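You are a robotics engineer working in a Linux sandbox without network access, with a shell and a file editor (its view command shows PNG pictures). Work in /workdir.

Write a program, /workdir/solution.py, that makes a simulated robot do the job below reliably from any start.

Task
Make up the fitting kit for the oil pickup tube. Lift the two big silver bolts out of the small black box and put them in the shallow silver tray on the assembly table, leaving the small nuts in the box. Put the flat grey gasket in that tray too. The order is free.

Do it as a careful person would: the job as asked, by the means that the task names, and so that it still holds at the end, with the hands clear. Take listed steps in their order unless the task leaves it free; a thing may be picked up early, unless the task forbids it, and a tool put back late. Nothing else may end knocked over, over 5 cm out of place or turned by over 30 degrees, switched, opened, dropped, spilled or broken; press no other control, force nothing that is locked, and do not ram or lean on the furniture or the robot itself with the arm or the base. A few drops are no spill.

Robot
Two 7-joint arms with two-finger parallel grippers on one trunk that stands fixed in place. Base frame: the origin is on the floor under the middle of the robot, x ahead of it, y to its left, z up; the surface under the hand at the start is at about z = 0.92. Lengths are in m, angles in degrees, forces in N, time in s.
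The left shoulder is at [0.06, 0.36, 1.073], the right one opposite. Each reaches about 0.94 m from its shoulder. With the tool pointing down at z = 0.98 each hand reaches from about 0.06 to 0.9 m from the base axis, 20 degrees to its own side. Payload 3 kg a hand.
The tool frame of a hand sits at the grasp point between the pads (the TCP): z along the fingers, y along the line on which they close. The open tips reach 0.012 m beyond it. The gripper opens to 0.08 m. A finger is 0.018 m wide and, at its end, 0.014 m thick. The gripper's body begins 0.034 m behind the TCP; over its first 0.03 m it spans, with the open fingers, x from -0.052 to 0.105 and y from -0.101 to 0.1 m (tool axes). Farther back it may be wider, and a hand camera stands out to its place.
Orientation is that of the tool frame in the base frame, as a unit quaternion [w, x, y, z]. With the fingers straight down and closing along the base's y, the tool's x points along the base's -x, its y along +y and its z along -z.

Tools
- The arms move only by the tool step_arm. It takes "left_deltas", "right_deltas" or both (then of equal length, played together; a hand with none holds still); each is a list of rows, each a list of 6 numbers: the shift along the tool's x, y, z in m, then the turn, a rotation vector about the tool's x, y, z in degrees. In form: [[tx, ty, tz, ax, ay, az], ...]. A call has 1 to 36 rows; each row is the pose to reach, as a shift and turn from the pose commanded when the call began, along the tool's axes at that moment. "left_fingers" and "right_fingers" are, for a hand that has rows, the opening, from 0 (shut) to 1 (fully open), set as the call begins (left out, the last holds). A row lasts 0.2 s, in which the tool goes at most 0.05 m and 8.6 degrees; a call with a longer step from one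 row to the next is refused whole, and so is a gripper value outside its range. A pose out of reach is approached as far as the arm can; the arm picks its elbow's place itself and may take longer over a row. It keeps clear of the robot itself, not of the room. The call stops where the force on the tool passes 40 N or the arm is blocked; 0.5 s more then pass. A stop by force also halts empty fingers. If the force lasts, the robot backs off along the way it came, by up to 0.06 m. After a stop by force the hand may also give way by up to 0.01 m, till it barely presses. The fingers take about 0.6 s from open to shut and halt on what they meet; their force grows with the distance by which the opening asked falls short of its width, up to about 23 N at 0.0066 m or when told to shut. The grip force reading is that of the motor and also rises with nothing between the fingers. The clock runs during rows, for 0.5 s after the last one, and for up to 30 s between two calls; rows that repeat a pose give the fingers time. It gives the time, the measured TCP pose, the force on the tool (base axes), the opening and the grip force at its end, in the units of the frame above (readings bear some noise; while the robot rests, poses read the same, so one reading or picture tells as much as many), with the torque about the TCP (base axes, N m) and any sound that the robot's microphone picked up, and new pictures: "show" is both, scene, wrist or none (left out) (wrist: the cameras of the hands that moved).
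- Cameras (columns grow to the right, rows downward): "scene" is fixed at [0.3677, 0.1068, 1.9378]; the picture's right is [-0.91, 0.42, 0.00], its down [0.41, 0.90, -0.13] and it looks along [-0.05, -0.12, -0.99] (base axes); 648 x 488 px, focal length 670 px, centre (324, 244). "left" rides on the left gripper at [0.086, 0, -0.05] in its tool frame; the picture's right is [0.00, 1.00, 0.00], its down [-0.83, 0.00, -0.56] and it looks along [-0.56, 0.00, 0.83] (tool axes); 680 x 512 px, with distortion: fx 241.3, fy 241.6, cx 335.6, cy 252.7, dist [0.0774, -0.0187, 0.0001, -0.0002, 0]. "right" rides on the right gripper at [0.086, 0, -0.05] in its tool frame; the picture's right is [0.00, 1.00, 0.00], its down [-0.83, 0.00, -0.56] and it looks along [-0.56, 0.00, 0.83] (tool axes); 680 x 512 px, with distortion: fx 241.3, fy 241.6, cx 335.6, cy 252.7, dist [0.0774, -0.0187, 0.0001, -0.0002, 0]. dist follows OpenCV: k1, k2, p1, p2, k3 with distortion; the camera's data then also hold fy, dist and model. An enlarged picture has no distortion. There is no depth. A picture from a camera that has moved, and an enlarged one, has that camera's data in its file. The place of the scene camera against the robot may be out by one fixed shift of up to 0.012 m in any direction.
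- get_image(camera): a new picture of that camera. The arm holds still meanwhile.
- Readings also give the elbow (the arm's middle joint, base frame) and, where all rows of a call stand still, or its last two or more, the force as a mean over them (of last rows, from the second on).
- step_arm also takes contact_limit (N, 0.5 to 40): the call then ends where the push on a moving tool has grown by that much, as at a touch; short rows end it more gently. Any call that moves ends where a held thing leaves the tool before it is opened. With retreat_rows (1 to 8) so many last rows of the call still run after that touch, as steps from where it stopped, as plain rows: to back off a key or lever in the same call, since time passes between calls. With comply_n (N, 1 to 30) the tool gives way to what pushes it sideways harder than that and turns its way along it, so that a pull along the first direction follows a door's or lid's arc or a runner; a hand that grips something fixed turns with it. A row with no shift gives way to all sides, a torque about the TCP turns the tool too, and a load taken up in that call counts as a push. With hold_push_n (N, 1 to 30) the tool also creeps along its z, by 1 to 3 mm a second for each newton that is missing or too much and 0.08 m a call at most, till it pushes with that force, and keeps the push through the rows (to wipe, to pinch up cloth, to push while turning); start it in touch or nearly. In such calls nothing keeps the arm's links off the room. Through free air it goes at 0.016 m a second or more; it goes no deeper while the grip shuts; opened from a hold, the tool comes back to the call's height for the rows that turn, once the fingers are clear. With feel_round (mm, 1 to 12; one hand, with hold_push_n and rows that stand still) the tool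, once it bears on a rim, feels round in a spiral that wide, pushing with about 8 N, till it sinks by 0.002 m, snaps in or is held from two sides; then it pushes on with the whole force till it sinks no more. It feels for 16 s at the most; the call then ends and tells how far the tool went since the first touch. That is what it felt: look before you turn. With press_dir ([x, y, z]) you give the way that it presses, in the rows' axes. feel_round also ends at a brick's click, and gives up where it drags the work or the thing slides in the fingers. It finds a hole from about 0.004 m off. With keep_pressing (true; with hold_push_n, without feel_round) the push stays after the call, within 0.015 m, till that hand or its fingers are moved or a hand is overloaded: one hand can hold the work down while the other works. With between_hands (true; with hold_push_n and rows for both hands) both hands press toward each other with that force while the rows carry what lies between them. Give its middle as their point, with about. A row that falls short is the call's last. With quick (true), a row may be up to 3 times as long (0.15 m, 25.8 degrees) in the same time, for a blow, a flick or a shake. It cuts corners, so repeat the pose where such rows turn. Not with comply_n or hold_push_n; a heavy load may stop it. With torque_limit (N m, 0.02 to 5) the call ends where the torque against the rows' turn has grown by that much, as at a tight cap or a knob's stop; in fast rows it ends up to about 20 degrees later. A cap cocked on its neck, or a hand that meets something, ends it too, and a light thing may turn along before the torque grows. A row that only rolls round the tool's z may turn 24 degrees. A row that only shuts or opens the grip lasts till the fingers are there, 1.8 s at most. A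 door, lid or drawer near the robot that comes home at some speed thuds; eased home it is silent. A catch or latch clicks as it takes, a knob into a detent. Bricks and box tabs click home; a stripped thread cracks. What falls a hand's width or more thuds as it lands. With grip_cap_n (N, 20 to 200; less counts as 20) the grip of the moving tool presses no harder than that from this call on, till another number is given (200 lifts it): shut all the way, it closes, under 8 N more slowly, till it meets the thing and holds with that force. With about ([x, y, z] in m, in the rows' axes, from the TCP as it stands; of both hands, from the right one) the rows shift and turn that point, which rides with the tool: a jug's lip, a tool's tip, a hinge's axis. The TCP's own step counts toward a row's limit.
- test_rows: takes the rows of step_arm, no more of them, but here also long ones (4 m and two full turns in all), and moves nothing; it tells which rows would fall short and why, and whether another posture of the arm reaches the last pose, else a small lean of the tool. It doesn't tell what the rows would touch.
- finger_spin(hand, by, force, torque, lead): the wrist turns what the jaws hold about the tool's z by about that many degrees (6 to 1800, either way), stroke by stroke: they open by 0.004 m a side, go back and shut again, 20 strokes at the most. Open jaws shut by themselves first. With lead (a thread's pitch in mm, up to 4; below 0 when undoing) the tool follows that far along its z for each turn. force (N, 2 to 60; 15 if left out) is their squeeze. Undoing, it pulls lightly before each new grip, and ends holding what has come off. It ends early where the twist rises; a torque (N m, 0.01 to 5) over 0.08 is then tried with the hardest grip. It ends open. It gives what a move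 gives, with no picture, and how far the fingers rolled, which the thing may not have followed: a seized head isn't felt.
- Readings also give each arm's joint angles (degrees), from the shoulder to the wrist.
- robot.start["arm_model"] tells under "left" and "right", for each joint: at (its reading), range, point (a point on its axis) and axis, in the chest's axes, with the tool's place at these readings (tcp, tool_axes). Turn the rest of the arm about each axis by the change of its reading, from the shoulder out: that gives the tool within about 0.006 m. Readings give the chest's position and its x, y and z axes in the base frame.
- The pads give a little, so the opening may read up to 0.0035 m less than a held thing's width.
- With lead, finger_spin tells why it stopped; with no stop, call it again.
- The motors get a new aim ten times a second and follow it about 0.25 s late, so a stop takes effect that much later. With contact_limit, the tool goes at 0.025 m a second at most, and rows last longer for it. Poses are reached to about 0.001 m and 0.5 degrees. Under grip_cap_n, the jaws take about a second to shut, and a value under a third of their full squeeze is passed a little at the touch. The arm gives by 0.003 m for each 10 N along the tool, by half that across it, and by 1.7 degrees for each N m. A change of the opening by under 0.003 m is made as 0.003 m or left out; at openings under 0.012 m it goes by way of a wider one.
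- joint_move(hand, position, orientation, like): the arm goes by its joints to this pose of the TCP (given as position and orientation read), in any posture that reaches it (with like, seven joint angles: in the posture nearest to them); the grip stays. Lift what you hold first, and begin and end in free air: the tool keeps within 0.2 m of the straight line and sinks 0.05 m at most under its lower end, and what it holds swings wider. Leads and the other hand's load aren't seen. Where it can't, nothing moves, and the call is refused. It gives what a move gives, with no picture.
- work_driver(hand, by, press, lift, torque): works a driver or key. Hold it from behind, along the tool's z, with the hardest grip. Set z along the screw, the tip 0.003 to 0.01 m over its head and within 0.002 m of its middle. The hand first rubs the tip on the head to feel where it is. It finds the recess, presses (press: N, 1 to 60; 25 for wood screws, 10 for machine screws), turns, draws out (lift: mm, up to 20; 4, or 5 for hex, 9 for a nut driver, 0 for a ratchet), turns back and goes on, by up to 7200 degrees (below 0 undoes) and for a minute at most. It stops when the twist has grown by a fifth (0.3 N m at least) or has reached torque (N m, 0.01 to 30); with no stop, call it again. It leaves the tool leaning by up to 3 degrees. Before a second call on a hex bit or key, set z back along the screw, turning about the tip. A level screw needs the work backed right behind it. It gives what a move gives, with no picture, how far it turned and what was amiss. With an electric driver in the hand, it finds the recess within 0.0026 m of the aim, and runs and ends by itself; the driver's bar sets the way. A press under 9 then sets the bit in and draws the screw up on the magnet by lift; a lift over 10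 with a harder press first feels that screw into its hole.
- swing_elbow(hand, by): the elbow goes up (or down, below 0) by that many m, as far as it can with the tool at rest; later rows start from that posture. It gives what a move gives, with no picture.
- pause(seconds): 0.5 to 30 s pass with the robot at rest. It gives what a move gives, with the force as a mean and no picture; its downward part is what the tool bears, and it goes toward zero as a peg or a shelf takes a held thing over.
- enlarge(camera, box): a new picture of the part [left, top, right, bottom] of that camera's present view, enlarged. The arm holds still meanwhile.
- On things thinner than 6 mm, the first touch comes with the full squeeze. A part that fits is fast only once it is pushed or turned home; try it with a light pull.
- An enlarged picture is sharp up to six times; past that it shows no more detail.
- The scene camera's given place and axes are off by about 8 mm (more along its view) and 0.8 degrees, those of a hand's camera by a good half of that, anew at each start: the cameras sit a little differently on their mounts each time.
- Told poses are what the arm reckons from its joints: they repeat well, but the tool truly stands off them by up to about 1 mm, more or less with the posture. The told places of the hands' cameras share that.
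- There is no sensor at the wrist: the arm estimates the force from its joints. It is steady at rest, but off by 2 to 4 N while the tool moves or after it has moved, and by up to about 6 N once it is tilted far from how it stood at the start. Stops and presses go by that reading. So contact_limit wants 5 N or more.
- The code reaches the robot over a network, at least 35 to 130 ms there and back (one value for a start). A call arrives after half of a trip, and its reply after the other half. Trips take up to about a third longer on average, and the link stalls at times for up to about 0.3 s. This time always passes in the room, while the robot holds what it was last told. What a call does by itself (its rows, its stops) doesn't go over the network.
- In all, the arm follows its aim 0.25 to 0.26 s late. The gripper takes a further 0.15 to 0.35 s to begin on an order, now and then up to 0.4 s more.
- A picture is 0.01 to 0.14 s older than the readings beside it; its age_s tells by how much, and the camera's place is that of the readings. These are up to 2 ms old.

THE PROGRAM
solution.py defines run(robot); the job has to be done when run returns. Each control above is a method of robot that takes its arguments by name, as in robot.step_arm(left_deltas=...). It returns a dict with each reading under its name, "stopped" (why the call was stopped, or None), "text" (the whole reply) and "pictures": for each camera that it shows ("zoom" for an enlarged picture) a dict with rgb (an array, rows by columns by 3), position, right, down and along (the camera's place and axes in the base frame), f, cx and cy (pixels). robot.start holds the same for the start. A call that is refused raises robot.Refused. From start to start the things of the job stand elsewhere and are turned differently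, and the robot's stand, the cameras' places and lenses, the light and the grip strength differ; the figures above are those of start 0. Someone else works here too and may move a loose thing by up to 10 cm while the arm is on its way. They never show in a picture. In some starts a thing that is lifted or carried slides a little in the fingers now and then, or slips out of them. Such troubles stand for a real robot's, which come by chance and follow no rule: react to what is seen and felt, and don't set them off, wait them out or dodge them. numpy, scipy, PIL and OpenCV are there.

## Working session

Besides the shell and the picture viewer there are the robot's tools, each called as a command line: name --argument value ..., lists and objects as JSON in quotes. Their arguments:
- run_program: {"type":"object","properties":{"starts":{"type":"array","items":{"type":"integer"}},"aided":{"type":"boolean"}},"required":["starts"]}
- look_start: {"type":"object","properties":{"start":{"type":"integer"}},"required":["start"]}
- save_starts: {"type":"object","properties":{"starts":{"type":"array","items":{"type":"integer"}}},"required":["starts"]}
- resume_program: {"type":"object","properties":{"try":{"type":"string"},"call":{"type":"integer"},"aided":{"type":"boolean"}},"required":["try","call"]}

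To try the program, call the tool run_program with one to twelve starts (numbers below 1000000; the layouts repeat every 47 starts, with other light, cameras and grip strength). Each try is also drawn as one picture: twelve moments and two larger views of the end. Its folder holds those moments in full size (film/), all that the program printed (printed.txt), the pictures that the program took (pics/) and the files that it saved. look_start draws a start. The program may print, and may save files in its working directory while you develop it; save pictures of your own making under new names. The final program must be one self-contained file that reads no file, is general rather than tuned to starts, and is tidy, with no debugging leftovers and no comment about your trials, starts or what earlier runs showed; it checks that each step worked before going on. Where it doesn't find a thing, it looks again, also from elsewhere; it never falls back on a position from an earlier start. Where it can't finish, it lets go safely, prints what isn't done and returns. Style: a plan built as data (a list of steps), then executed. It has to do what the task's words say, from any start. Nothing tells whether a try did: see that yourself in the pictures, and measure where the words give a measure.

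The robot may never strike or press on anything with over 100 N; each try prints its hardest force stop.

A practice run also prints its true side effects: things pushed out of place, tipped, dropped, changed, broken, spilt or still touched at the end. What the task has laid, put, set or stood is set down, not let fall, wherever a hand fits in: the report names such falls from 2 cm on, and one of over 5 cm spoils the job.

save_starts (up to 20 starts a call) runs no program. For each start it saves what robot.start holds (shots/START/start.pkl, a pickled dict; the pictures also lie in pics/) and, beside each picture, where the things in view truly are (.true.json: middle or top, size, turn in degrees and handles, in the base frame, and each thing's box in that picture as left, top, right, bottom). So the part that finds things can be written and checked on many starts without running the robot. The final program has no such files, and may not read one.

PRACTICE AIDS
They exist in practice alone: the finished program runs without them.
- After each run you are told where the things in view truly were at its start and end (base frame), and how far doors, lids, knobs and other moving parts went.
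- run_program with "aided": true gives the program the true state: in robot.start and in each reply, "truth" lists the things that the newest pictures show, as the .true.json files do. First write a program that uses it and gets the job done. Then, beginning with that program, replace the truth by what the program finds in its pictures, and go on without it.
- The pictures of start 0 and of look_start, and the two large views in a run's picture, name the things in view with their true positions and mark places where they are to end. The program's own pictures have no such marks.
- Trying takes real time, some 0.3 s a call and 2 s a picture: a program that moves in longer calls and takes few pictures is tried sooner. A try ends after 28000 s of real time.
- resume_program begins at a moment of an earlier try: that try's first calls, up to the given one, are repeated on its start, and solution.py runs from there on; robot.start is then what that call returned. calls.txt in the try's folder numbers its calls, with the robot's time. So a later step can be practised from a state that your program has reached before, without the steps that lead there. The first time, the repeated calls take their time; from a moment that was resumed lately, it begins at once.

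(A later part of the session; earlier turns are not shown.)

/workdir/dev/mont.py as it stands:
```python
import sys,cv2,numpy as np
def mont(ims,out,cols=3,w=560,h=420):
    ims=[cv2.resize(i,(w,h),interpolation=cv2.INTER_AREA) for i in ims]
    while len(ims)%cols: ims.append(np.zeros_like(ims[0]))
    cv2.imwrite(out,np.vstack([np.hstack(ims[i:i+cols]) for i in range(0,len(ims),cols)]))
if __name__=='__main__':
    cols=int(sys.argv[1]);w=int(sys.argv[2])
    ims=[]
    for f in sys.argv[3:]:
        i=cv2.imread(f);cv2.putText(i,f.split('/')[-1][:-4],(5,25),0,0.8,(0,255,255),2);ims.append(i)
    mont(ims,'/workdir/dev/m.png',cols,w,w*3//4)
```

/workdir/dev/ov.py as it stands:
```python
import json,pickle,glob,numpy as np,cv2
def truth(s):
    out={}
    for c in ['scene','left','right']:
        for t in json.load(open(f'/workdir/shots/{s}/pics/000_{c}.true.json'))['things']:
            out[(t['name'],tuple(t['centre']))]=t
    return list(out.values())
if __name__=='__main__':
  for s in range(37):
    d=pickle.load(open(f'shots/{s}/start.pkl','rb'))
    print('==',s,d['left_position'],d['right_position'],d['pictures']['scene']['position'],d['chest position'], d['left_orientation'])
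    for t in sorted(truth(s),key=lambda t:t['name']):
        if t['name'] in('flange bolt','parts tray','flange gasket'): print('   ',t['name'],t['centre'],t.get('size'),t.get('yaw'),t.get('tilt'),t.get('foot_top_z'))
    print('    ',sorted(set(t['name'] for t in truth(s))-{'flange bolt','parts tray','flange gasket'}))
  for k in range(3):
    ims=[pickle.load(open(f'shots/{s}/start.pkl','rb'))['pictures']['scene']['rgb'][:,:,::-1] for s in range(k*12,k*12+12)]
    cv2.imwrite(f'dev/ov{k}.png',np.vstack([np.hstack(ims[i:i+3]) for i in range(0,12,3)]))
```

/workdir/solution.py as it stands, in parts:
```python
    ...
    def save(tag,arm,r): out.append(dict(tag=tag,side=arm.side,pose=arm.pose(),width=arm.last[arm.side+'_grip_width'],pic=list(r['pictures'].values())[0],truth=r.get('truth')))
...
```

```bash
cd /workdir; cat > dev/geo.py <<'E'
import numpy as np,cv2,pickle,json
from scipy.spatial.transform import Rotation as Rot
def load(path):
    c=json.load(open(path+'.json'));c={k:(np.array(v) if isinstance(v,list) else v) for k,v in c.items()}
    c['rgb']=cv2.imread(path+'.png')[:,:,::-1].copy();return c
def proj(c,P):
    v=np.asarray(P)-c['position'];z=v@c['along'];x=v@c['right']/z;y=v@c['down']/z
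    if 'dist' in c:
        r2=x*x+y*y;k=1+c['dist'][0]*r2+c['dist'][1]*r2*r2;x=x*k;y=y*k
    return np.stack([c['cx']+c['f']*x,c['cy']+c.get('fy',c['f'])*y],-1)
def ortho(c,cen,yaw,half,res):
    n=np.arange(-half,half+1e-9,res);X,Y=np.meshgrid(n,n);a=np.radians(yaw)
    P=np.stack([cen[0]+X*np.cos(a)-Y*np.sin(a),cen[1]+X*np.sin(a)+Y*np.cos(a),X*0+cen[2]],-1)
    uv=proj(c,P).astype(np.float32)
    return cv2.remap(c['rgb'],uv[...,0],uv[...,1],cv2.INTER_LINEAR)
E
cat > dev/t1.py <<'E'
from geo import *
from mont import mont
c=load('/workdir/runs/003_start0/pics/008_zoom')
o=ortho(c,[0.578,-0.2,0.922],119,0.06,0.00015)
g=cv2.GaussianBlur(o[...,0],(0,0),1); m=(g<85).astype(np.uint8)
cs,h=cv2.findContours(m,cv2.RETR_TREE,cv2.CHAIN_APPROX_NONE)
for k in cs:
    if len(k)>100:
        r=cv2.minAreaRect(k);print(np.round((np.array(r[0])-400)*.15,2),np.round(np.array(r[1])*.15,2),r[2])
        if len(k)>1000: print(np.round((cv2.approxPolyDP(k,1.2,True)[:,0]-400)*.15,1).tolist())
D=pickle.load(open('/workdir/runs/004_start2/data.pkl','rb'))
F=[d['pic']['rgb'][:,:,::-1] for d in D if d['tag']=='fingers']
top=o[200:600,:,::-1]
cv2.imwrite('/workdir/dev/m.png',np.vstack([np.hstack([top,np.zeros((400,1360-801,3),np.uint8)]),np.hstack([F[0],F[4]])]))
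E
cd dev; python3 t1.py
```

```text
[0. 0.] [120. 120.] 90.0
[[60.0, -60.0], [47.6, -60.0], [47.6, -3.9], [47.4, -2.1], [46.6, -1.8], [46.2, -2.0], [46.0, -1.5], [45.6, -2.1], [45.9, -3.0], [45.0, -3.2], [42.6, -5.6], [42.0, -5.7], [41.4, -6.3], [41.1, -6.1], [38.1, -7.4], [36.0, -8.8], [35.1, -9.0], [33.9, -10.2], [33.2, -10.4], [32.4, -11.1], [30.9, -11.1], [29.6, -11.7], [28.0, -12.9], [26.8, -12.8], [26.0, -13.5], [24.2, -14.0], [23.8, -14.2], [23.0, -14.2], [22.8, -14.6], [21.3, -14.4], [20.6, -14.7], [19.8, -14.4], [15.2, -14.7], [9.8, -14.7], [5.1, -14.4], [-15.0, -14.4], [-20.4, -13.8], [-25.6, -12.4], [-29.8, -10.6], [-38.1, -6.3], [-41.2, -4.2], [-43.0, -2.2], [-44.7, 1.0], [-44.8, 3.2], [-45.4, 3.4], [-58.4, -20.1], [-60.0, -22.6], [-60.0, 60.0], [-14.4, 60.0], [-27.6, 35.6], [-39.2, 15.0], [-39.0, 14.6], [-32.2, 18.2], [-25.3, 21.2], [-19.3, 22.6], [-12.0, 23.1], [-11.7, 23.4], [-10.5, 23.0], [8.4, 22.6], [9.8, 23.0], [20.2, 22.5], [22.2, 21.9], [24.8, 21.8], [25.0, 21.4], [25.6, 21.6], [26.1, 21.0], [27.2, 20.7], [28.0, 20.8], [28.4, 20.6], [29.0, 20.6], [29.4, 21.2], [30.0, 21.0], [30.3, 21.3], [29.8, 20.7], [30.0, 20.2], [32.0, 19.3], [32.0, 18.9], [32.8, 19.2], [33.9, 18.8], [35.1, 18.9], [36.4, 17.8], [38.6, 17.7], [38.7, 18.2], [38.1, 19.0], [36.9, 20.0], [36.6, 20.8], [35.8, 20.8], [36.0, 21.3], [35.6, 21.4], [35.7, 22.3], [36.2, 22.6], [36.3, 23.4], [36.6, 23.1], [37.5, 23.8], [37.9, 23.8], [38.2, 23.4], [39.0, 23.6], [42.3, 21.9], [44.2, 22.3], [43.6, 23.0], [43.5, 23.8], [42.9, 24.2], [41.6, 25.6], [40.9, 25.6], [40.5, 26.1], [40.5, 26.6], [39.9, 26.8], [39.8, 27.4], [40.5, 27.6], [40.6, 28.0], [40.9, 27.8], [41.8, 29.0], [43.6, 29.1], [43.9, 28.8], [45.0, 29.4], [44.2, 29.6], [44.4, 29.8], [45.2, 29.8], [45.6, 30.2], [46.0, 30.0], [47.4, 31.5], [47.7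, 40.4], [47.6, 60.0], [60.0, 60.0]]
[-34.55   4.37] [8.96 8.63] 52.12501525878906
[0.97 4.12] [45.75 24.15] 0.0
```

View /workdir/dev/m.png

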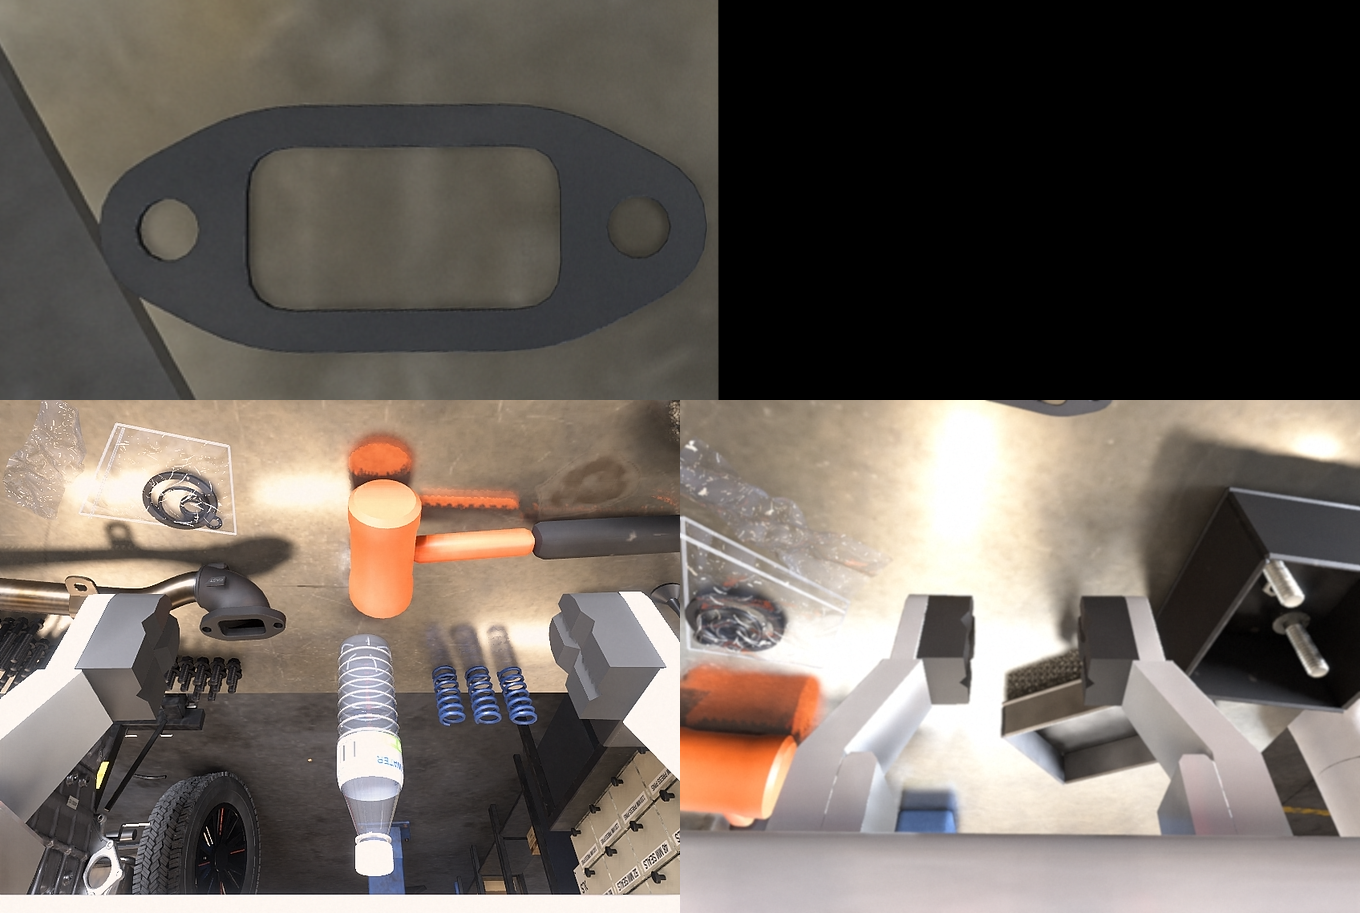

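```bash
cd /workdir/dev; cat > cal.py <<'E'
from geo import *
from scipy.optimize import least_squares
from scipy.ndimage import map_coordinates, gaussian_filter
def resample(P,step):
    P=np.vstack([P,P[:1]]);s=np.r_[0,np.cumsum(np.linalg.norm(np.diff(P,axis=0),axis=1))]
    t=np.linspace(0,s[-1],int(s[-1]/step)+1);Q=np.c_[np.interp(t,s,P[:,0]),np.interp(t,s,P[:,1])]
    d=np.diff(Q,axis=0);return (Q[1:]+Q[:-1])/2,d/np.linalg.norm(d,axis=1)[:,None]
def quad(q):
    q=np.array(q,float)/1000;return np.vstack([q,(q*[1,-1])[::-1],-q,(q*[-1,1])[::-1]])
outer=quad([(16,19),(21,18.4),(26.5,17),(31,15.1),(39.3,10.7),(42.6,8.5),(44.5,6.3),(46.2,3.2),(46.5,0.1)])
win=quad([(18,12.5),(21,11.8),(23.2,9.6),(24,6.5)])[::-1]
a=np.linspace(0,2*np.pi,24,endpoint=False);circ=np.c_[np.cos(a),np.sin(a)]
parts=[resample(p,0.002) for p in (outer,win,circ*.0046+[.036,0],circ*.0046-[.036,0])]
ID=np.concatenate([np.full(len(p[0]),i) for i,p in enumerate(parts)])
P2=np.vstack([p[0] for p in parts]);T2=np.vstack([p[1] for p in parts]);N2=np.c_[-T2[:,1],T2[:,0]]  # outward of material
def fix(d,x):
    c=dict(d['pic']);C=np.c_[c['right'],c['down'],c['along']]
    c['position']=c['position']+C@x[:3];C=C@Rot.from_rotvec(x[3:6]).as_matrix()
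    c['right'],c['down'],c['along']=C.T;return c
def world(g,P):
    R=Rot.from_euler('z',g[2]).as_matrix()[:2,:2];return np.c_[P@R.T+g[:2],np.full(len(P),0.922)]
def back(c,uv,z):
    r=c['along']+np.outer((uv[:,0]-c['cx'])/c['f'],c['right'])+np.outer((uv[:,1]-c['cy'])/c['f'],c['down'])
    return c['position']+r*((z-c['position'][2])/r[:,2])[:,None]
def calibrate(D,tag='gasket'):
    V=[d for d in D if d['tag']==tag]
    t=[t for t in V[0]['truth'] if t['name']=='flange gasket'][0]
    x=np.r_[np.zeros(6),t['centre'][:2],np.radians(t['yaw'])];g0=x[6:].copy()
    for rng in (0.007,0.005,0.003,0.002,0.0015):
        obs=[]
        for d in V:
            c=fix(d,x);im=gaussian_filter(np.log(c['rgb'][...,0]+20.),1.0);s=np.linspace(-rng,rng,61)
            uv=np.stack([proj(c,world(x[6:],P2+N2*k)) for k in s],1)
            prof=map_coordinates(im,[uv[...,1],uv[...,0]],order=1,mode='nearest');gr=np.gradient(prof,axis=1);k=gr.argmax(1)
            W=world(x[6:],P2);Nw=world(x[6:],P2+N2)-W
            ok=(((c['position']-W)*Nw).sum(1)<0.005)&(gr.max(1)>0.002)
            obs.append((ok,uv[np.arange(len(k)),k]))
        def res(x,split=False):
            o=[]
            for d,(ok,uv) in zip(V,obs):
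                W=world(x[6:],P2);Nw=world(x[6:],P2+N2)-W
                o.append((((back(fix(d,x),uv,0.922)-W)*Nw).sum(1)*1000)[ok])
            return o if split else np.concatenate(o)
        x=least_squares(res,x,loss='cauchy',f_scale=0.5,x_scale=0.001).x
    r=res(x);ids=np.concatenate([ID[o[0]] for o in obs])
    print(tag,np.round(x[:3]*1000,2),np.round(np.degrees(x[3:6]),2),'gasket',np.round((x[6:8]-g0[:2])*1000,2),'res',[round(np.median(abs(q)),2) for q in res(x,True)],'bias',[round(np.median(r[ids==i]),2) for i in range(4)])
    return x
if __name__=='__main__':
  rows=[]
  for s in (1,2,3,7):
    D=pickle.load(open(f'/workdir/runs/004_start{s}/data.pkl','rb'))
    calibrate(D,'gasket_early');x=calibrate(D);np.save(f'cal{s}.npy',x)
    d=[d for d in D if d['tag']=='fingers'][3];c=fix(d,x);p,R=d['pose']
    print(' cam in tool',np.round(R.T@(d['pic']['position']-p),4),np.round(R.T@d['pic']['along'],4),d['pic']['f'])
    row=[]
    for sg in (-1,1):
        Y,Z=np.meshgrid(np.arange(-0.005,0.030,0.0001),np.arange(0.015,-0.030,-0.0001))
        P=np.stack([Y*0+0.009,sg*(Y+d['width']/2),Z],-1)@R.T+p;uv=proj(c,P).astype(np.float32)
        o=cv2.remap(c['rgb'],uv[...,0],uv[...,1],cv2.INTER_LINEAR)[:,:,::-1].copy()
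        o[::50,::5]=(0,0,255);o[::5,::50]=(0,0,255);row.append(o)
    rows.append(np.vstack(row))
  cv2.imwrite('m.png',np.hstack(rows))
E
python3 cal.py | sed 's/np.float64//g'
```

```text
gasket_early [2.15 4.67 7.13] [-0.24  0.05  0.35] gasket [-0.25  0.47] res [(0.11), (0.08), (0.06), (0.08), (0.15), (0.1), (0.1)] bias [(0.02), (0.01), (-0.21), (-0.2)]
gasket [2.12 4.81 7.12] [-0.18  0.08  0.25] gasket [-0.35  0.47] res [(0.09), (0.1), (0.1), (0.08), (0.11), (0.1), (0.11)] bias [(0.0), (0.05), (-0.19), (-0.2)]
 cam in tool [ 0.0861  0.0002 -0.051 ] [-5.618e-01 -3.000e-04  8.271e-01] 452.1
gasket_early [-0.84 -0.92 -8.13] [-0.05 -0.34 -0.21] gasket [-0.42 -0.57] res [(0.14), (0.21), (0.15), (0.09), (0.09), (0.15), (0.21)] bias [(0.04), (0.03), (-0.26), (-0.17)]
gasket [-0.57 -0.58 -8.14] [ 0.06 -0.44 -0.15] gasket [-0.32 -0.62] res [(0.09), (0.15), (0.13), (0.07), (0.1), (0.09), (0.18)] bias [(0.02), (0.03), (-0.26), (-0.15)]
 cam in tool [ 0.0863  0.0002 -0.0507] [-0.5621  0.0011  0.8271] 452.1
gasket_early [0.46 2.23 0.34] [0.03 0.16 0.16] gasket [-0.09  0.51] res [(0.14), (0.15), (0.11), (0.09), (0.14), (0.1), (0.1)] bias [(0.05), (0.0), (-0.15), (-0.19)]
gasket [0.7  2.01 0.46] [-0.04  0.11  0.09] gasket [-0.05  0.6 ] res [(0.18), (0.12), (0.09), (0.11), (0.1), (0.09), (0.11)] bias [(0.04), (0.01), (-0.15), (-0.24)]
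 cam in tool [ 0.0859  0.0003 -0.0508] [-0.5626 -0.0013  0.8267] 452.1
gasket_early [ 3.34 -2.61  3.63] [ 0.03 -0.16 -0.11] gasket [ 0.58 -0.09] res [(0.1), (0.13), (0.1), (0.08), (0.11), (0.16), (0.16)] bias [(0.04), (0.05), (-0.24), (-0.14)]
gasket [ 3.31 -2.81  3.65] [-0.04 -0.14 -0.08] gasket [ 0.59 -0.07] res [(0.11), (0.1), (0.08), (0.09), (0.14), (0.11), (0.15)] bias [(0.04), (0.0), (-0.23), (-0.14)]
 cam in tool [ 0.0865 -0.0003 -0.0507] [-0.5617 -0.001   0.8273] 452.1
```

View /workdir/dev/m.png

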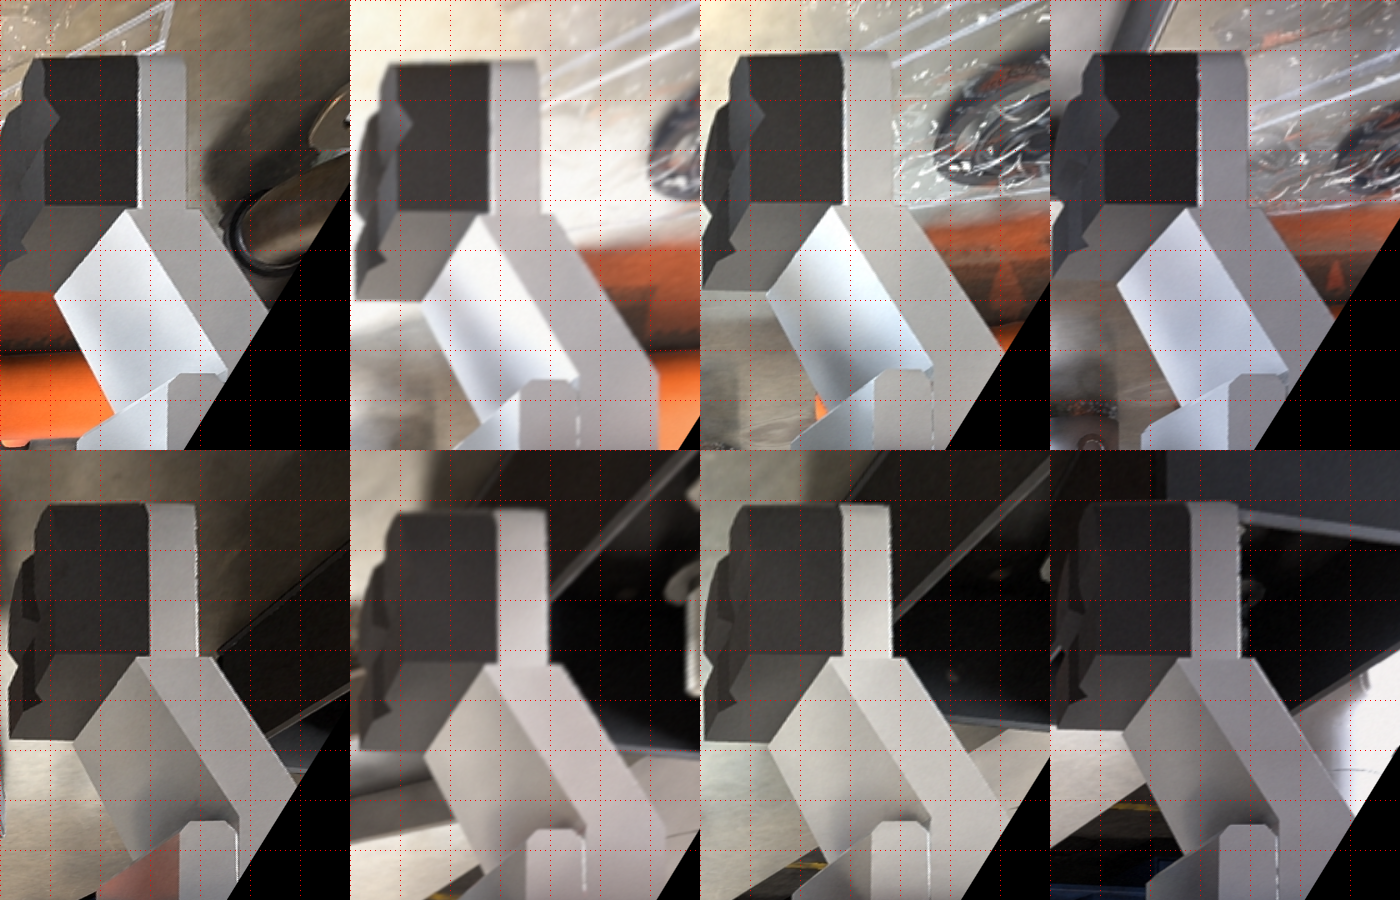

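```bash
cd /workdir/dev; mkdir -p src; cat > src/10_shapes.py <<'E'
"""Make up the oil pickup tube's fitting kit: the gasket and two bolts go into the tray.

Things are found by fitting edge models of them to the pictures. A hand's camera is first
calibrated on that hand's own fingers. Lengths are in m, angles in degrees.
"""
import itertools
from dataclasses import dataclass, replace

import cv2
import numpy as np
from scipy import fft, ndimage
from scipy.spatial.transform import Rotation

TABLE_Z = 0.92
WALL = 0.004                  # walls and floors of the box and the tray
FLOOR_Z = TABLE_Z + WALL


# ---------------------------------------------------------------- geometry

def turn(axis, degrees):
    return Rotation.from_euler(axis, degrees, degrees=True).as_matrix()


def heading(degrees):
    return np.array([np.cos(np.radians(degrees)), np.sin(np.radians(degrees)), 0.0])


def bearing(vector):
    return float(np.degrees(np.arctan2(vector[1], vector[0])))


def at_height(point, z):
    return np.array([point[0], point[1], z])


def apart(a, b):
    """Level distance between two points."""
    return float(np.hypot(a[0] - b[0], a[1] - b[1]))


def trace(corners, spacing, closed=True):
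    """Edge samples along a polyline, as rows of [point, unit tangent]."""
    corners = np.asarray(corners, float)
    if closed:
        corners = np.vstack([corners, corners[:1]])
    run = np.r_[0, np.cumsum(np.linalg.norm(np.diff(corners, axis=0), axis=1))]
    marks = np.linspace(0, run[-1], max(2, int(run[-1] / spacing) + 1))
    points = np.stack([np.interp(marks, run, column) for column in corners.T], 1)
    steps = np.diff(points, axis=0)
    return np.hstack([points[:-1] + steps / 2, steps / np.linalg.norm(steps, axis=1)[:, None]])


def ring(radius, z, x=0.0, sides=24):
    angles = np.linspace(0, 2 * np.pi, sides, endpoint=False)
    return np.stack([x + radius * np.cos(angles), radius * np.sin(angles), np.full(sides, z)], 1)


def mirrored(quarter, z):
    """The anticlockwise outline that has this first quadrant and two axes of symmetry."""
    q = np.asarray(quarter, float)
    flat = np.vstack([q, (q * [-1, 1])[::-1], -q, (q * [1, -1])[::-1]])
    return np.c_[flat, np.full(len(flat), z)]


# ---------------------------------------------------------------- shapes
# edges(eye) gives the edges that are seen from eye, both in the shape's own frame. grain is the
# scale at which a shape is searched for, period the turn after which it looks the same.

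class Bin:
    """An open rectangular container; the origin is the middle of its underside."""
    grain, period = 0.002, 180

    def __init__(self, name, length, width, height):
        self.name, self.height = name, height
        self.outer = np.array([length, width]) / 2
        self.inner = self.outer - WALL
        self.radius = float(np.hypot(*self.outer))
        self.rim = np.vstack([trace(mirrored([half], height), 0.003)
                              for half in (self.outer, self.inner)])
        self.inside = self._walls(self.inner, WALL)
        self.outside = self._walls(self.outer, 0.0)

    def _walls(self, half, z):
        foot = mirrored([half], z)
        posts = [trace([c, at_height(c, self.height)], 0.003, closed=False) for c in foot]
        return np.vstack([trace(foot, 0.003), *posts])

    def shows(self, points, eye):
        """Which of these points inside the bin are seen through its opening."""
        share = (self.height - points[:, 2:]) / (eye[2] - points[:, 2:])
        crossing = points[:, :2] + share * (eye[:2] - points[:, :2])
        return (np.abs(crossing) < self.inner).all(1)

    def edges(self, eye):
        flat = self.outside[:, :2]
        facing = (np.abs(flat) > self.outer - 0.001) & (np.sign(flat) * eye[:2] > self.outer)
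        return np.vstack([self.rim, self.inside[self.shows(self.inside[:, :3], eye)],
                          self.outside[facing.any(1)]])

    def bulk(self):
        return self.rim[:, :3]


class Gasket:
    """The flat two-hole gasket; the origin is the middle of its underside, x its long axis."""
    name, grain, period = "gasket", 0.0014, 180
    radius, width, thickness = 0.0465, 0.038, 0.002

    def __init__(self):
        outline = [(46.5, 0.5), (46.2, 3.2), (44.5, 6.3), (42.6, 8.5), (39.3, 10.7), (31, 15.1),
                   (26.5, 17), (21, 18.4), (16, 19)]
        window = [(24, 6.5), (23.2, 9.6), (21, 11.8), (18, 12.5)]
        top = self.thickness
        holes = [mirrored(np.array(window) / 1000, top), ring(0.0048, top, 0.036),
                 ring(0.0048, top, -0.036)]
        self.top = np.vstack([trace(mirrored(np.array(outline) / 1000, top), 0.002),
                              *(trace(hole[::-1], 0.002) for hole in holes)])

    def edges(self, eye):
        edges = self.top.copy()
        sight = eye - edges[:, :3]
        edges[sight[:, 0] * edges[:, 4] > sight[:, 1] * edges[:, 3], 2] = 0.0
        return edges

    def bulk(self):
        return self.top[:, :3]


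class Bolt:
    """A flange bolt; the origin is the flat of its head, z runs along the shank."""
    name, grain, period = "bolt", 0.0007, 360
    radius = length = 0.0455
    shank, flange, flange_z, head = 0.006, 0.0117, 0.0105, 0.0088

    def edges(self, eye):
        toward = heading(bearing(eye))
        side = np.cross([0, 0, 1], toward)
        spans = [(self.shank, self.flange_z, self.length - 0.001)]
        slope = np.hypot(*eye[:2]) / max(eye[2] - self.flange_z, 1e-6)
        if slope > 2:
            spans.append((self.head, 0.0, self.flange_z - 0.003))
        flanks = [trace([at_height(s * r * side, low), at_height(s * r * side, high)],
                        0.0012 / np.clip(slope, 0.05, 1), closed=False)
                  for r, low, high in spans for s in (-1, 1)]
        flange = trace(ring(self.flange, self.flange_z), 0.0012)
        behind = ((np.abs(flange[:, :3] @ side) < self.shank) & (flange[:, :3] @ toward < 0)
                  & (slope > 0.16))
        return np.vstack([*flanks, flange[~behind],
                          trace(ring(self.shank - 0.0006, self.length), 0.0012)])

    def bulk(self):
        shank = [ring(self.shank, z, sides=12) for z in np.linspace(0.014, self.length, 8)]
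        return np.vstack([ring(self.head, 0.0), ring(self.flange, self.flange_z), *shank])


class Fingers:
    """The edges of the two fingertips that a hand's camera sees, in the tool frame."""
    radius = 0.05

    def __init__(self, opening):
        lines = [[(9, 9.3, 9), (9, 9.3, -5.8)], [(9, 8.3, -5.8), (-9, 8.3, -5.8)]] * 2 + [
            [(9, 0, 9.4), (9, 14.2, 9.4), (9, 14.2, -5.8)], [(9, 15.6, -5.8), (9, 25.5, -21)],
            [(-9, 0, -5.8), (-9, 8.3, -5.8), (-10, 18, -21.7)], [(9, 0, -5.8), (9, 8.3, -5.8)]]
        self.seen = np.vstack([
            trace((np.array(line) / 1000 + [0, opening / 2, 0]) * [1, s, 1], 0.001, closed=False)
            for line in lines for s in (-1, 1)])

    def edges(self, eye):
        return self.seen


BOX = Bin("box", 0.13, 0.12, 0.055)
TRAY = Bin("tray", 0.16, 0.11, 0.03)
GASKET = Gasket()
BOLT = Bolt()


@dataclass
class Thing:
    """A shape at a pose in the base frame; score tells how well the pictures bear that out."""
    shape: object
    origin: np.ndarray
    axes: np.ndarray
    score: float = 0.0

    @property
    def yaw(self):
        return bearing(self.axes[:, 0])

    def to_base(self, points):
        return np.asarray(points) @ self.axes.T + self.origin

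    def to_own(self, points):
        return (np.asarray(points) - self.origin) @ self.axes

    def edges(self, eye):
        edges = self.shape.edges(self.to_own(eye))
        return self.to_base(edges[:, :3]), edges[:, 3:] @ self.axes.T

    def bulk(self):
        return self.to_base(self.shape.bulk())


E
cat > src/20_vision.py <<'E'
# ---------------------------------------------------------------- vision

def edge_field(image, blur):
    """Edge strength (0 to 1) and doubled edge direction of every pixel, as a complex number."""
    smooth = cv2.GaussianBlur(image, (0, 0), blur)
    slope = (cv2.Scharr(smooth, -1, 0, 1) - 1j * cv2.Scharr(smooth, -1, 1, 0)) * (blur / 32)
    doubled = (slope * slope).mean(2)
    strength = np.sqrt(np.abs(doubled)).astype(np.float32) + 1e-6
    size = 2 * int(np.ceil(2 * blur)) + 1
    nearby = cv2.dilate(strength, np.ones((size, size), np.uint8))
    return (doubled / strength / (nearby + 0.01)).astype(np.complex64)


class View:
    """A picture together with its camera."""

    def __init__(self, picture, mount_error=(0, 0, 0)):
        self.axes = np.stack([picture[k] for k in ("right", "down", "along")], 1)
        self.eye = np.asarray(picture["position"]) + self.axes @ mount_error
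        self.focal = np.array([picture["f"], picture.get("fy", picture["f"])])
        self.centre = np.array([picture["cx"], picture["cy"]])
        self.k1, self.k2 = picture.get("dist", (0, 0))[:2]
        self.image = np.log(np.asarray(picture["rgb"], np.float32) + 25)
        self.size = np.array(self.image.shape[1::-1])
        self._fields = {}

    def project(self, points):
        local = (points - self.eye) @ self.axes
        flat = local[..., :2] / np.maximum(local[..., 2:], 1e-3)
        r2 = np.minimum((flat * flat).sum(-1, keepdims=True), 3.0)
        return flat * (1 + self.k1 * r2 + self.k2 * r2 * r2) * self.focal + self.centre

    def pixel_size(self, point):
        return max((point - self.eye) @ self.axes[:, 2], 0.03) / self.focal[0]

    def field(self, blur):
        level = int(np.clip(round(2 * np.log2(blur)), 0, 8))
        if level not in self._fields:
            self._fields[level] = edge_field(self.image, 2 ** (level / 2))
        return self._fields[level]

    def agreement(self, points, tangents, blur):
        """For each edge sample, from -1 to 1, how well the picture shows that edge there."""
        pixels = self.project(points)
        along = (self.project(points + 0.0005 * tangents) - pixels) @ [1, 1j]
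        seen = ndimage.map_coordinates(self.field(blur), [pixels[..., 1], pixels[..., 0]], order=1)
        return (seen * np.exp(-2j * np.angle(along))).real

    def plan_field(self, corner, cells, grain, z):
        """The edge field of the picture laid out flat on a grid at height z."""
        x, y = (corner[i] + (np.arange(2 * cells[i]) - 0.5) * grain / 2 for i in (0, 1))
        grid = np.stack([*np.meshgrid(x, y), np.full((len(y), len(x)), z)], -1)
        pixels = self.project(grid).astype(np.float32)
        blur = max(0.3, 0.25 * grain / self.pixel_size(grid.mean((0, 1))))
        flat = cv2.remap(cv2.GaussianBlur(self.image, (0, 0), blur), pixels, None,
                         cv2.INTER_LINEAR, borderMode=cv2.BORDER_REPLICATE)
        inside = ((pixels >= 0) & (pixels < self.size)).all(-1)[::2, ::2]
        flat = cv2.resize(flat, inside.shape[::-1], interpolation=cv2.INTER_AREA)
        return edge_field(flat, 0.9) * inside


LEVEL, SHIFT, FREE = (0, 1, 5), (0, 1, 2), (0, 1, 2, 3, 4, 5)   # of x, y, z and the turns about them


def fit(views, thing, freedoms, scales, span=1):
    """Move a thing, coarse to fine, to where its edges agree best with the pictures."""
    for scale in scales:
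        moves = np.zeros(((2 * span + 1) ** len(freedoms), 6))
        moves[:, freedoms] = list(itertools.product(range(-span, span + 1), repeat=len(freedoms)))
        shifts = moves[:, :3] * scale
        turns = Rotation.from_rotvec(moves[:, 3:] * scale / thing.shape.radius).as_matrix()
        for _ in range(8):
            scores = np.zeros(len(moves))
            for view in views:
                points, tangents = thing.edges(view.eye)
                moved = (points - thing.origin) @ turns.transpose(0, 2, 1)
                scores += view.agreement(moved + (thing.origin + shifts)[:, None],
                                         tangents @ turns.transpose(0, 2, 1),
                                         max(scale, 0.0004) / view.pixel_size(thing.origin)).mean(1)
            best = int(np.argmax(scores - 1e-4 * np.abs(moves).sum(1)))
            thing = replace(thing, origin=thing.origin + shifts[best], axes=turns[best] @ thing.axes,
                            score=scores[best] / len(views))
            if not moves[best].any():
                break
        span = 1
    return thing


def scan(views, sample, centre, reach, count):
    """The likeliest poses of a sample thing, slid and turned on the level, round a centre."""
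    grain, radius = sample.shape.grain, sample.shape.radius
    reach = np.broadcast_to(reach, 2)
    cells = [fft.next_fast_len(int(2 * (r + radius) / grain)) for r in reach]
    corner = centre[:2] - np.array(cells) / 2 * grain
    points, tangents = sample.edges(sample.origin + [0, 0, 1])
    level = np.abs(tangents[:, 2]) < 0.7
    heights = np.round(points[level, 2] / 0.004) * 0.004
    spots = (points[level] - sample.origin) @ [1, 1j, 0] / grain
    ways = np.exp(2j * np.angle(tangents[level] @ [1, 1j, 0]))
    layers = [(heights == z, fft.fft2(sum(
        view.plan_field(corner, cells, grain, points[level, 2][heights == z].mean())
        for view in views))) for z in np.unique(heights)]
    best = np.full(cells[::-1], -np.inf)
    best_yaw = np.zeros_like(best)
    period = 1 if sample.shape is BOLT and sample.axes[2, 2] > 0.9 else sample.shape.period
    for yaw in np.arange(0, period, np.degrees(3 * grain / radius)):
        spin = np.exp(1j * np.radians(yaw))
        spectrum = 0
        for chosen, layer in layers:
            kernel = np.zeros(best.shape, np.complex64)
            cell = np.round(spots[chosen] * spin)
            np.add.at(kernel, (cell.imag.astype(int), cell.real.astype(int)),
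                      ways[chosen] * spin ** 2)
            spectrum = spectrum + layer * fft.fft2(kernel).conj()
        match = fft.ifft2(spectrum).real
        best_yaw[match > best] = yaw
        best = np.maximum(best, match)
    rows, columns = np.nonzero(best == ndimage.maximum_filter(best, 9))
    places = corner + np.c_[columns, rows] * grain
    order = [i for i in np.argsort(-best[rows, columns])
             if (np.abs(places[i] - centre[:2]) <= reach).all()]
    guesses = [replace(sample, origin=at_height(places[i], sample.origin[2]),
                       axes=turn("z", best_yaw[rows[i], columns[i]]) @ sample.axes)
               for i in order[:count]]
    found = [fit(views, guess, LEVEL, [grain, grain / 2, grain / 4]) for guess in guesses]
    return sorted(found, key=lambda thing: -thing.score)


def mount_error(view, position, axes, opening):
    """How far a hand's camera sits from its told place, in its own axes, and the fit's score."""
    fingers = Thing(Fingers(opening), position, axes)
    fingers = fit([view], fingers, SHIFT, [0.0015, 0.0008, 0.0004, 0.0002], span=9)
    return (position - fingers.origin) @ view.axes, fingers.score


E
cat src/10_shapes.py src/20_vision.py > vis.py
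cat > t2.py <<'E'
from vis import *
import pickle,time
from ov import truth
for s in (1,2,3,7):
    D=pickle.load(open(f'/workdir/runs/004_start{s}/data.pkl','rb'));x=np.load(f'cal{s}.npy')
    print(s,'multi-view',np.round((x[:3]+np.cross(x[3:6],[0,0.04,0.087]))*1000,1),end=' | ')
    for d in D:
        if d['tag']=='fingers':
            t=time.time();e,sc=mount_error(View(d['pic']),*d['pose'],d['width']);print(d['side'][0],np.round(e*1000,1),round(sc,2),end=' ')
    print(round(time.time()-t,1))
for s in range(37):
    st=pickle.load(open(f'/workdir/shots/{s}/start.pkl','rb'));v=View(st['pictures']['scene']);T=truth(s)
    line=f'{s:2d}';t0=time.time()
    for sh in (BOX,TRAY,GASKET):
        t=[t for t in T if (t['name']=='flange gasket' if sh is GASKET else t['name']=='parts tray' and (t['size'][0]>.15)==(sh is TRAY))]
        f=scan([v],Thing(sh,np.array([0,0,TABLE_Z]),np.eye(3)),np.array([0.55,0]),(0.35,0.4),6)
        if not t: line+=' | ? ';continue
        t=t[0];d=[apart(k.origin,t['centre']) for k in f]
        wrong=[k.score for k,e in zip(f,d) if e>0.05]
        line+=f' | {d[0]*1000:4.0f}mm {(f[0].yaw-t["yaw"]+90)%180-90:4.0f}d {f[0].score:.2f}/{max(wrong,default=0):.2f}'
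    print(line,round(time.time()-t0,1))
E
python3 t2.py
```

```text
1 multi-view [2.1 5.1 7. ] | l [0.2 0.1 3.7] 0.62 r [1.3 5.5 7.2] 0.56 r [1.7 5.1 6.6] 0.54 r [1.5 5.1 6.6] 0.64 r [1.5 5.  6.3] 0.63 r [ 1.8  1.6 -5.6] 0.45 1.6
2 multi-view [-1.1 -0.7 -8.1] | l [-4.9  3.6  5.4] 0.6 r [-1.1 -1.1 -7.3] 0.63 r [-1.7 -0.8 -7.8] 0.63 r [-1.7 -1.  -7.9] 0.7 r [-1.6 -1.1 -8.3] 0.67 r [ -1.8  -5.5 -21.7] 0.46 1.9
3 multi-view [0.8 2.1 0.4] | l [-9.2  4.7 -2.7] 0.63 r [0.7 2.5 0.4] 0.61 r [ 0.8  2.1 -0.1] 0.65 r [ 0.8  2.1 -0.1] 0.71 r [ 0.9  2.1 -0.4] 0.69 r [  0.9  -2.6 -11.7] 0.45 1.8
7 multi-view [ 3.1 -2.8  3.6] | l [3.6 1.2 6.3] 0.59 r [ 3.4 -3.   3.2] 0.61 r [ 3.5 -2.6  3.4] 0.6 r [ 3.5 -2.5  3.5] 0.68 r [ 3.5 -2.5  3.5] 0.68 r [ 3.8 -8.1 -6.8] 0.45 1.3
 0 |   12mm    0d 0.54/0.24 |   24mm    0d 0.30/0.26 |   11mm    0d 0.78/0.32 2.2
 1 |   41mm   -0d 0.36/0.22 |   28mm    0d 0.40/0.24 |   38mm    0d 0.66/0.27 2.2
 2 |   22mm    0d 0.53/0.32 |   19mm    0d 0.35/0.26 |   20mm    0d 0.80/0.34 2.3
 3 |   11mm    0d 0.47/0.31 |    9mm    0d 0.39/0.32 |   13mm   -0d 0.81/0.41 2.1
 4 |   10mm    0d 0.46/0.30 |    9mm    1d 0.51/0.28 |   11mm   -0d 0.73/0.34 2.2
 5 |   12mm   -1d 0.51/0.32 |   12mm   -1d 0.53/0.30 |   11mm   -1d 0.78/0.41 2.0
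 6 |   11mm   -0d 0.52/0.29 |   11mm   -1d 0.49/0.21 |   14mm   -0d 0.85/0.29 2.1
 7 |    9mm    0d 0.39/0.29 |    6mm   -1d 0.51/0.24 |    7mm   -1d 0.77/0.29 2.2
 8 |    4mm    0d 0.47/0.28 |    6mm    1d 0.53/0.30 |   11mm    1d 0.82/0.40 2.1
 9 |   15mm    0d 0.50/0.30 |   16mm   -0d 0.42/0.28 |   17mm   -0d 0.83/0.47 2.1
10 |    3mm   -0d 0.54/0.29 |    4mm   -0d 0.49/0.26 |    4mm   -0d 0.71/0.35 2.1
11 |   15mm    1d 0.47/0.23 |   16mm    1d 0.41/0.25 |   16mm    0d 0.77/0.36 2.3
12 |   30mm    0d 0.55/0.36 |   31mm    0d 0.53/0.32 |   30mm   -0d 0.75/0.32 2.2
13 |   16mm    1d 0.47/0.29 |   14mm    2d 0.39/0.33 |    9mm    0d 0.80/0.49 2.2
14 |    9mm   -1d 0.51/0.27 |    9mm    0d 0.48/0.33 |    9mm   -0d 0.85/0.42 2.2
15 | ?  |   23mm    0d 0.51/0.25 |   26mm   -1d 0.79/0.31 2.1
16 |   14mm    1d 0.43/0.27 |  372mm    6d 0.31/0.31 |   16mm    0d 0.54/0.40 2.0
17 |   13mm    0d 0.51/0.34 |   14mm   -0d 0.61/0.33 |   15mm    1d 0.78/0.40 2.1
18 |   14mm   -1d 0.54/0.33 |   10mm   -1d 0.45/0.32 |   12mm   -1d 0.66/0.38 2.1
19 |    2mm    0d 0.53/0.29 |    8mm    0d 0.49/0.30 |   13mm    1d 0.71/0.41 2.0
20 |   14mm   -1d 0.42/0.29 |   15mm   -1d 0.41/0.29 |   18mm   -0d 0.72/0.35 2.3
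21 |    2mm   -1d 0.35/0.26 |    2mm   -1d 0.35/0.24 |    7mm   -1d 0.83/0.33 2.1
22 |    4mm   -1d 0.50/0.21 |    9mm   -1d 0.36/0.25 |    8mm   -1d 0.77/0.28 1.9
23 | ?  |   13mm   -0d 0.52/0.28 |   12mm   -1d 0.78/0.27 2.0
24 |   24mm   -1d 0.40/0.31 |   15mm   -1d 0.47/0.28 |   10mm   -1d 0.81/0.26 1.8
25 |    8mm   -0d 0.52/0.36 |   10mm   -1d 0.45/0.27 |   10mm   -0d 0.76/0.42 2.1
26 |   12mm   -1d 0.51/0.31 |    8mm    0d 0.53/0.28 |    7mm    0d 0.70/0.35 2.3
27 |    5mm   -1d 0.50/0.32 |   10mm   -1d 0.48/0.29 |    5mm    0d 0.79/0.39 2.1
28 |   14mm    0d 0.42/0.41 |   16mm    0d 0.48/0.24 |   14mm   -1d 0.67/0.36 2.1
29 |   24mm    1d 0.50/0.30 |   22mm    1d 0.55/0.27 |   24mm    1d 0.79/0.50 1.9
30 |    3mm    1d 0.44/0.33 |    5mm   -0d 0.43/0.30 |    6mm    0d 0.84/0.38 2.0
31 |   29mm    1d 0.50/0.36 |   27mm    0d 0.62/0.37 |   29mm    1d 0.74/0.36 1.9
32 |    7mm    0d 0.48/0.29 |    5mm    0d 0.38/0.28 |    6mm    0d 0.78/0.36 2.2
33 |    7mm   -0d 0.45/0.34 |    9mm    1d 0.49/0.32 |    7mm    1d 0.74/0.40 1.9
34 |   36mm    0d 0.59/0.32 |   34mm    0d 0.45/0.33 |   32mm    1d 0.79/0.59 1.9
35 |   18mm    0d 0.58/0.35 |   16mm    0d 0.49/0.30 |   19mm   -0d 0.74/0.32 2.0
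36 |   16mm    0d 0.59/0.31 |   18mm    1d 0.61/0.42 |   17mm   -0d 0.77/0.42 1.9
```

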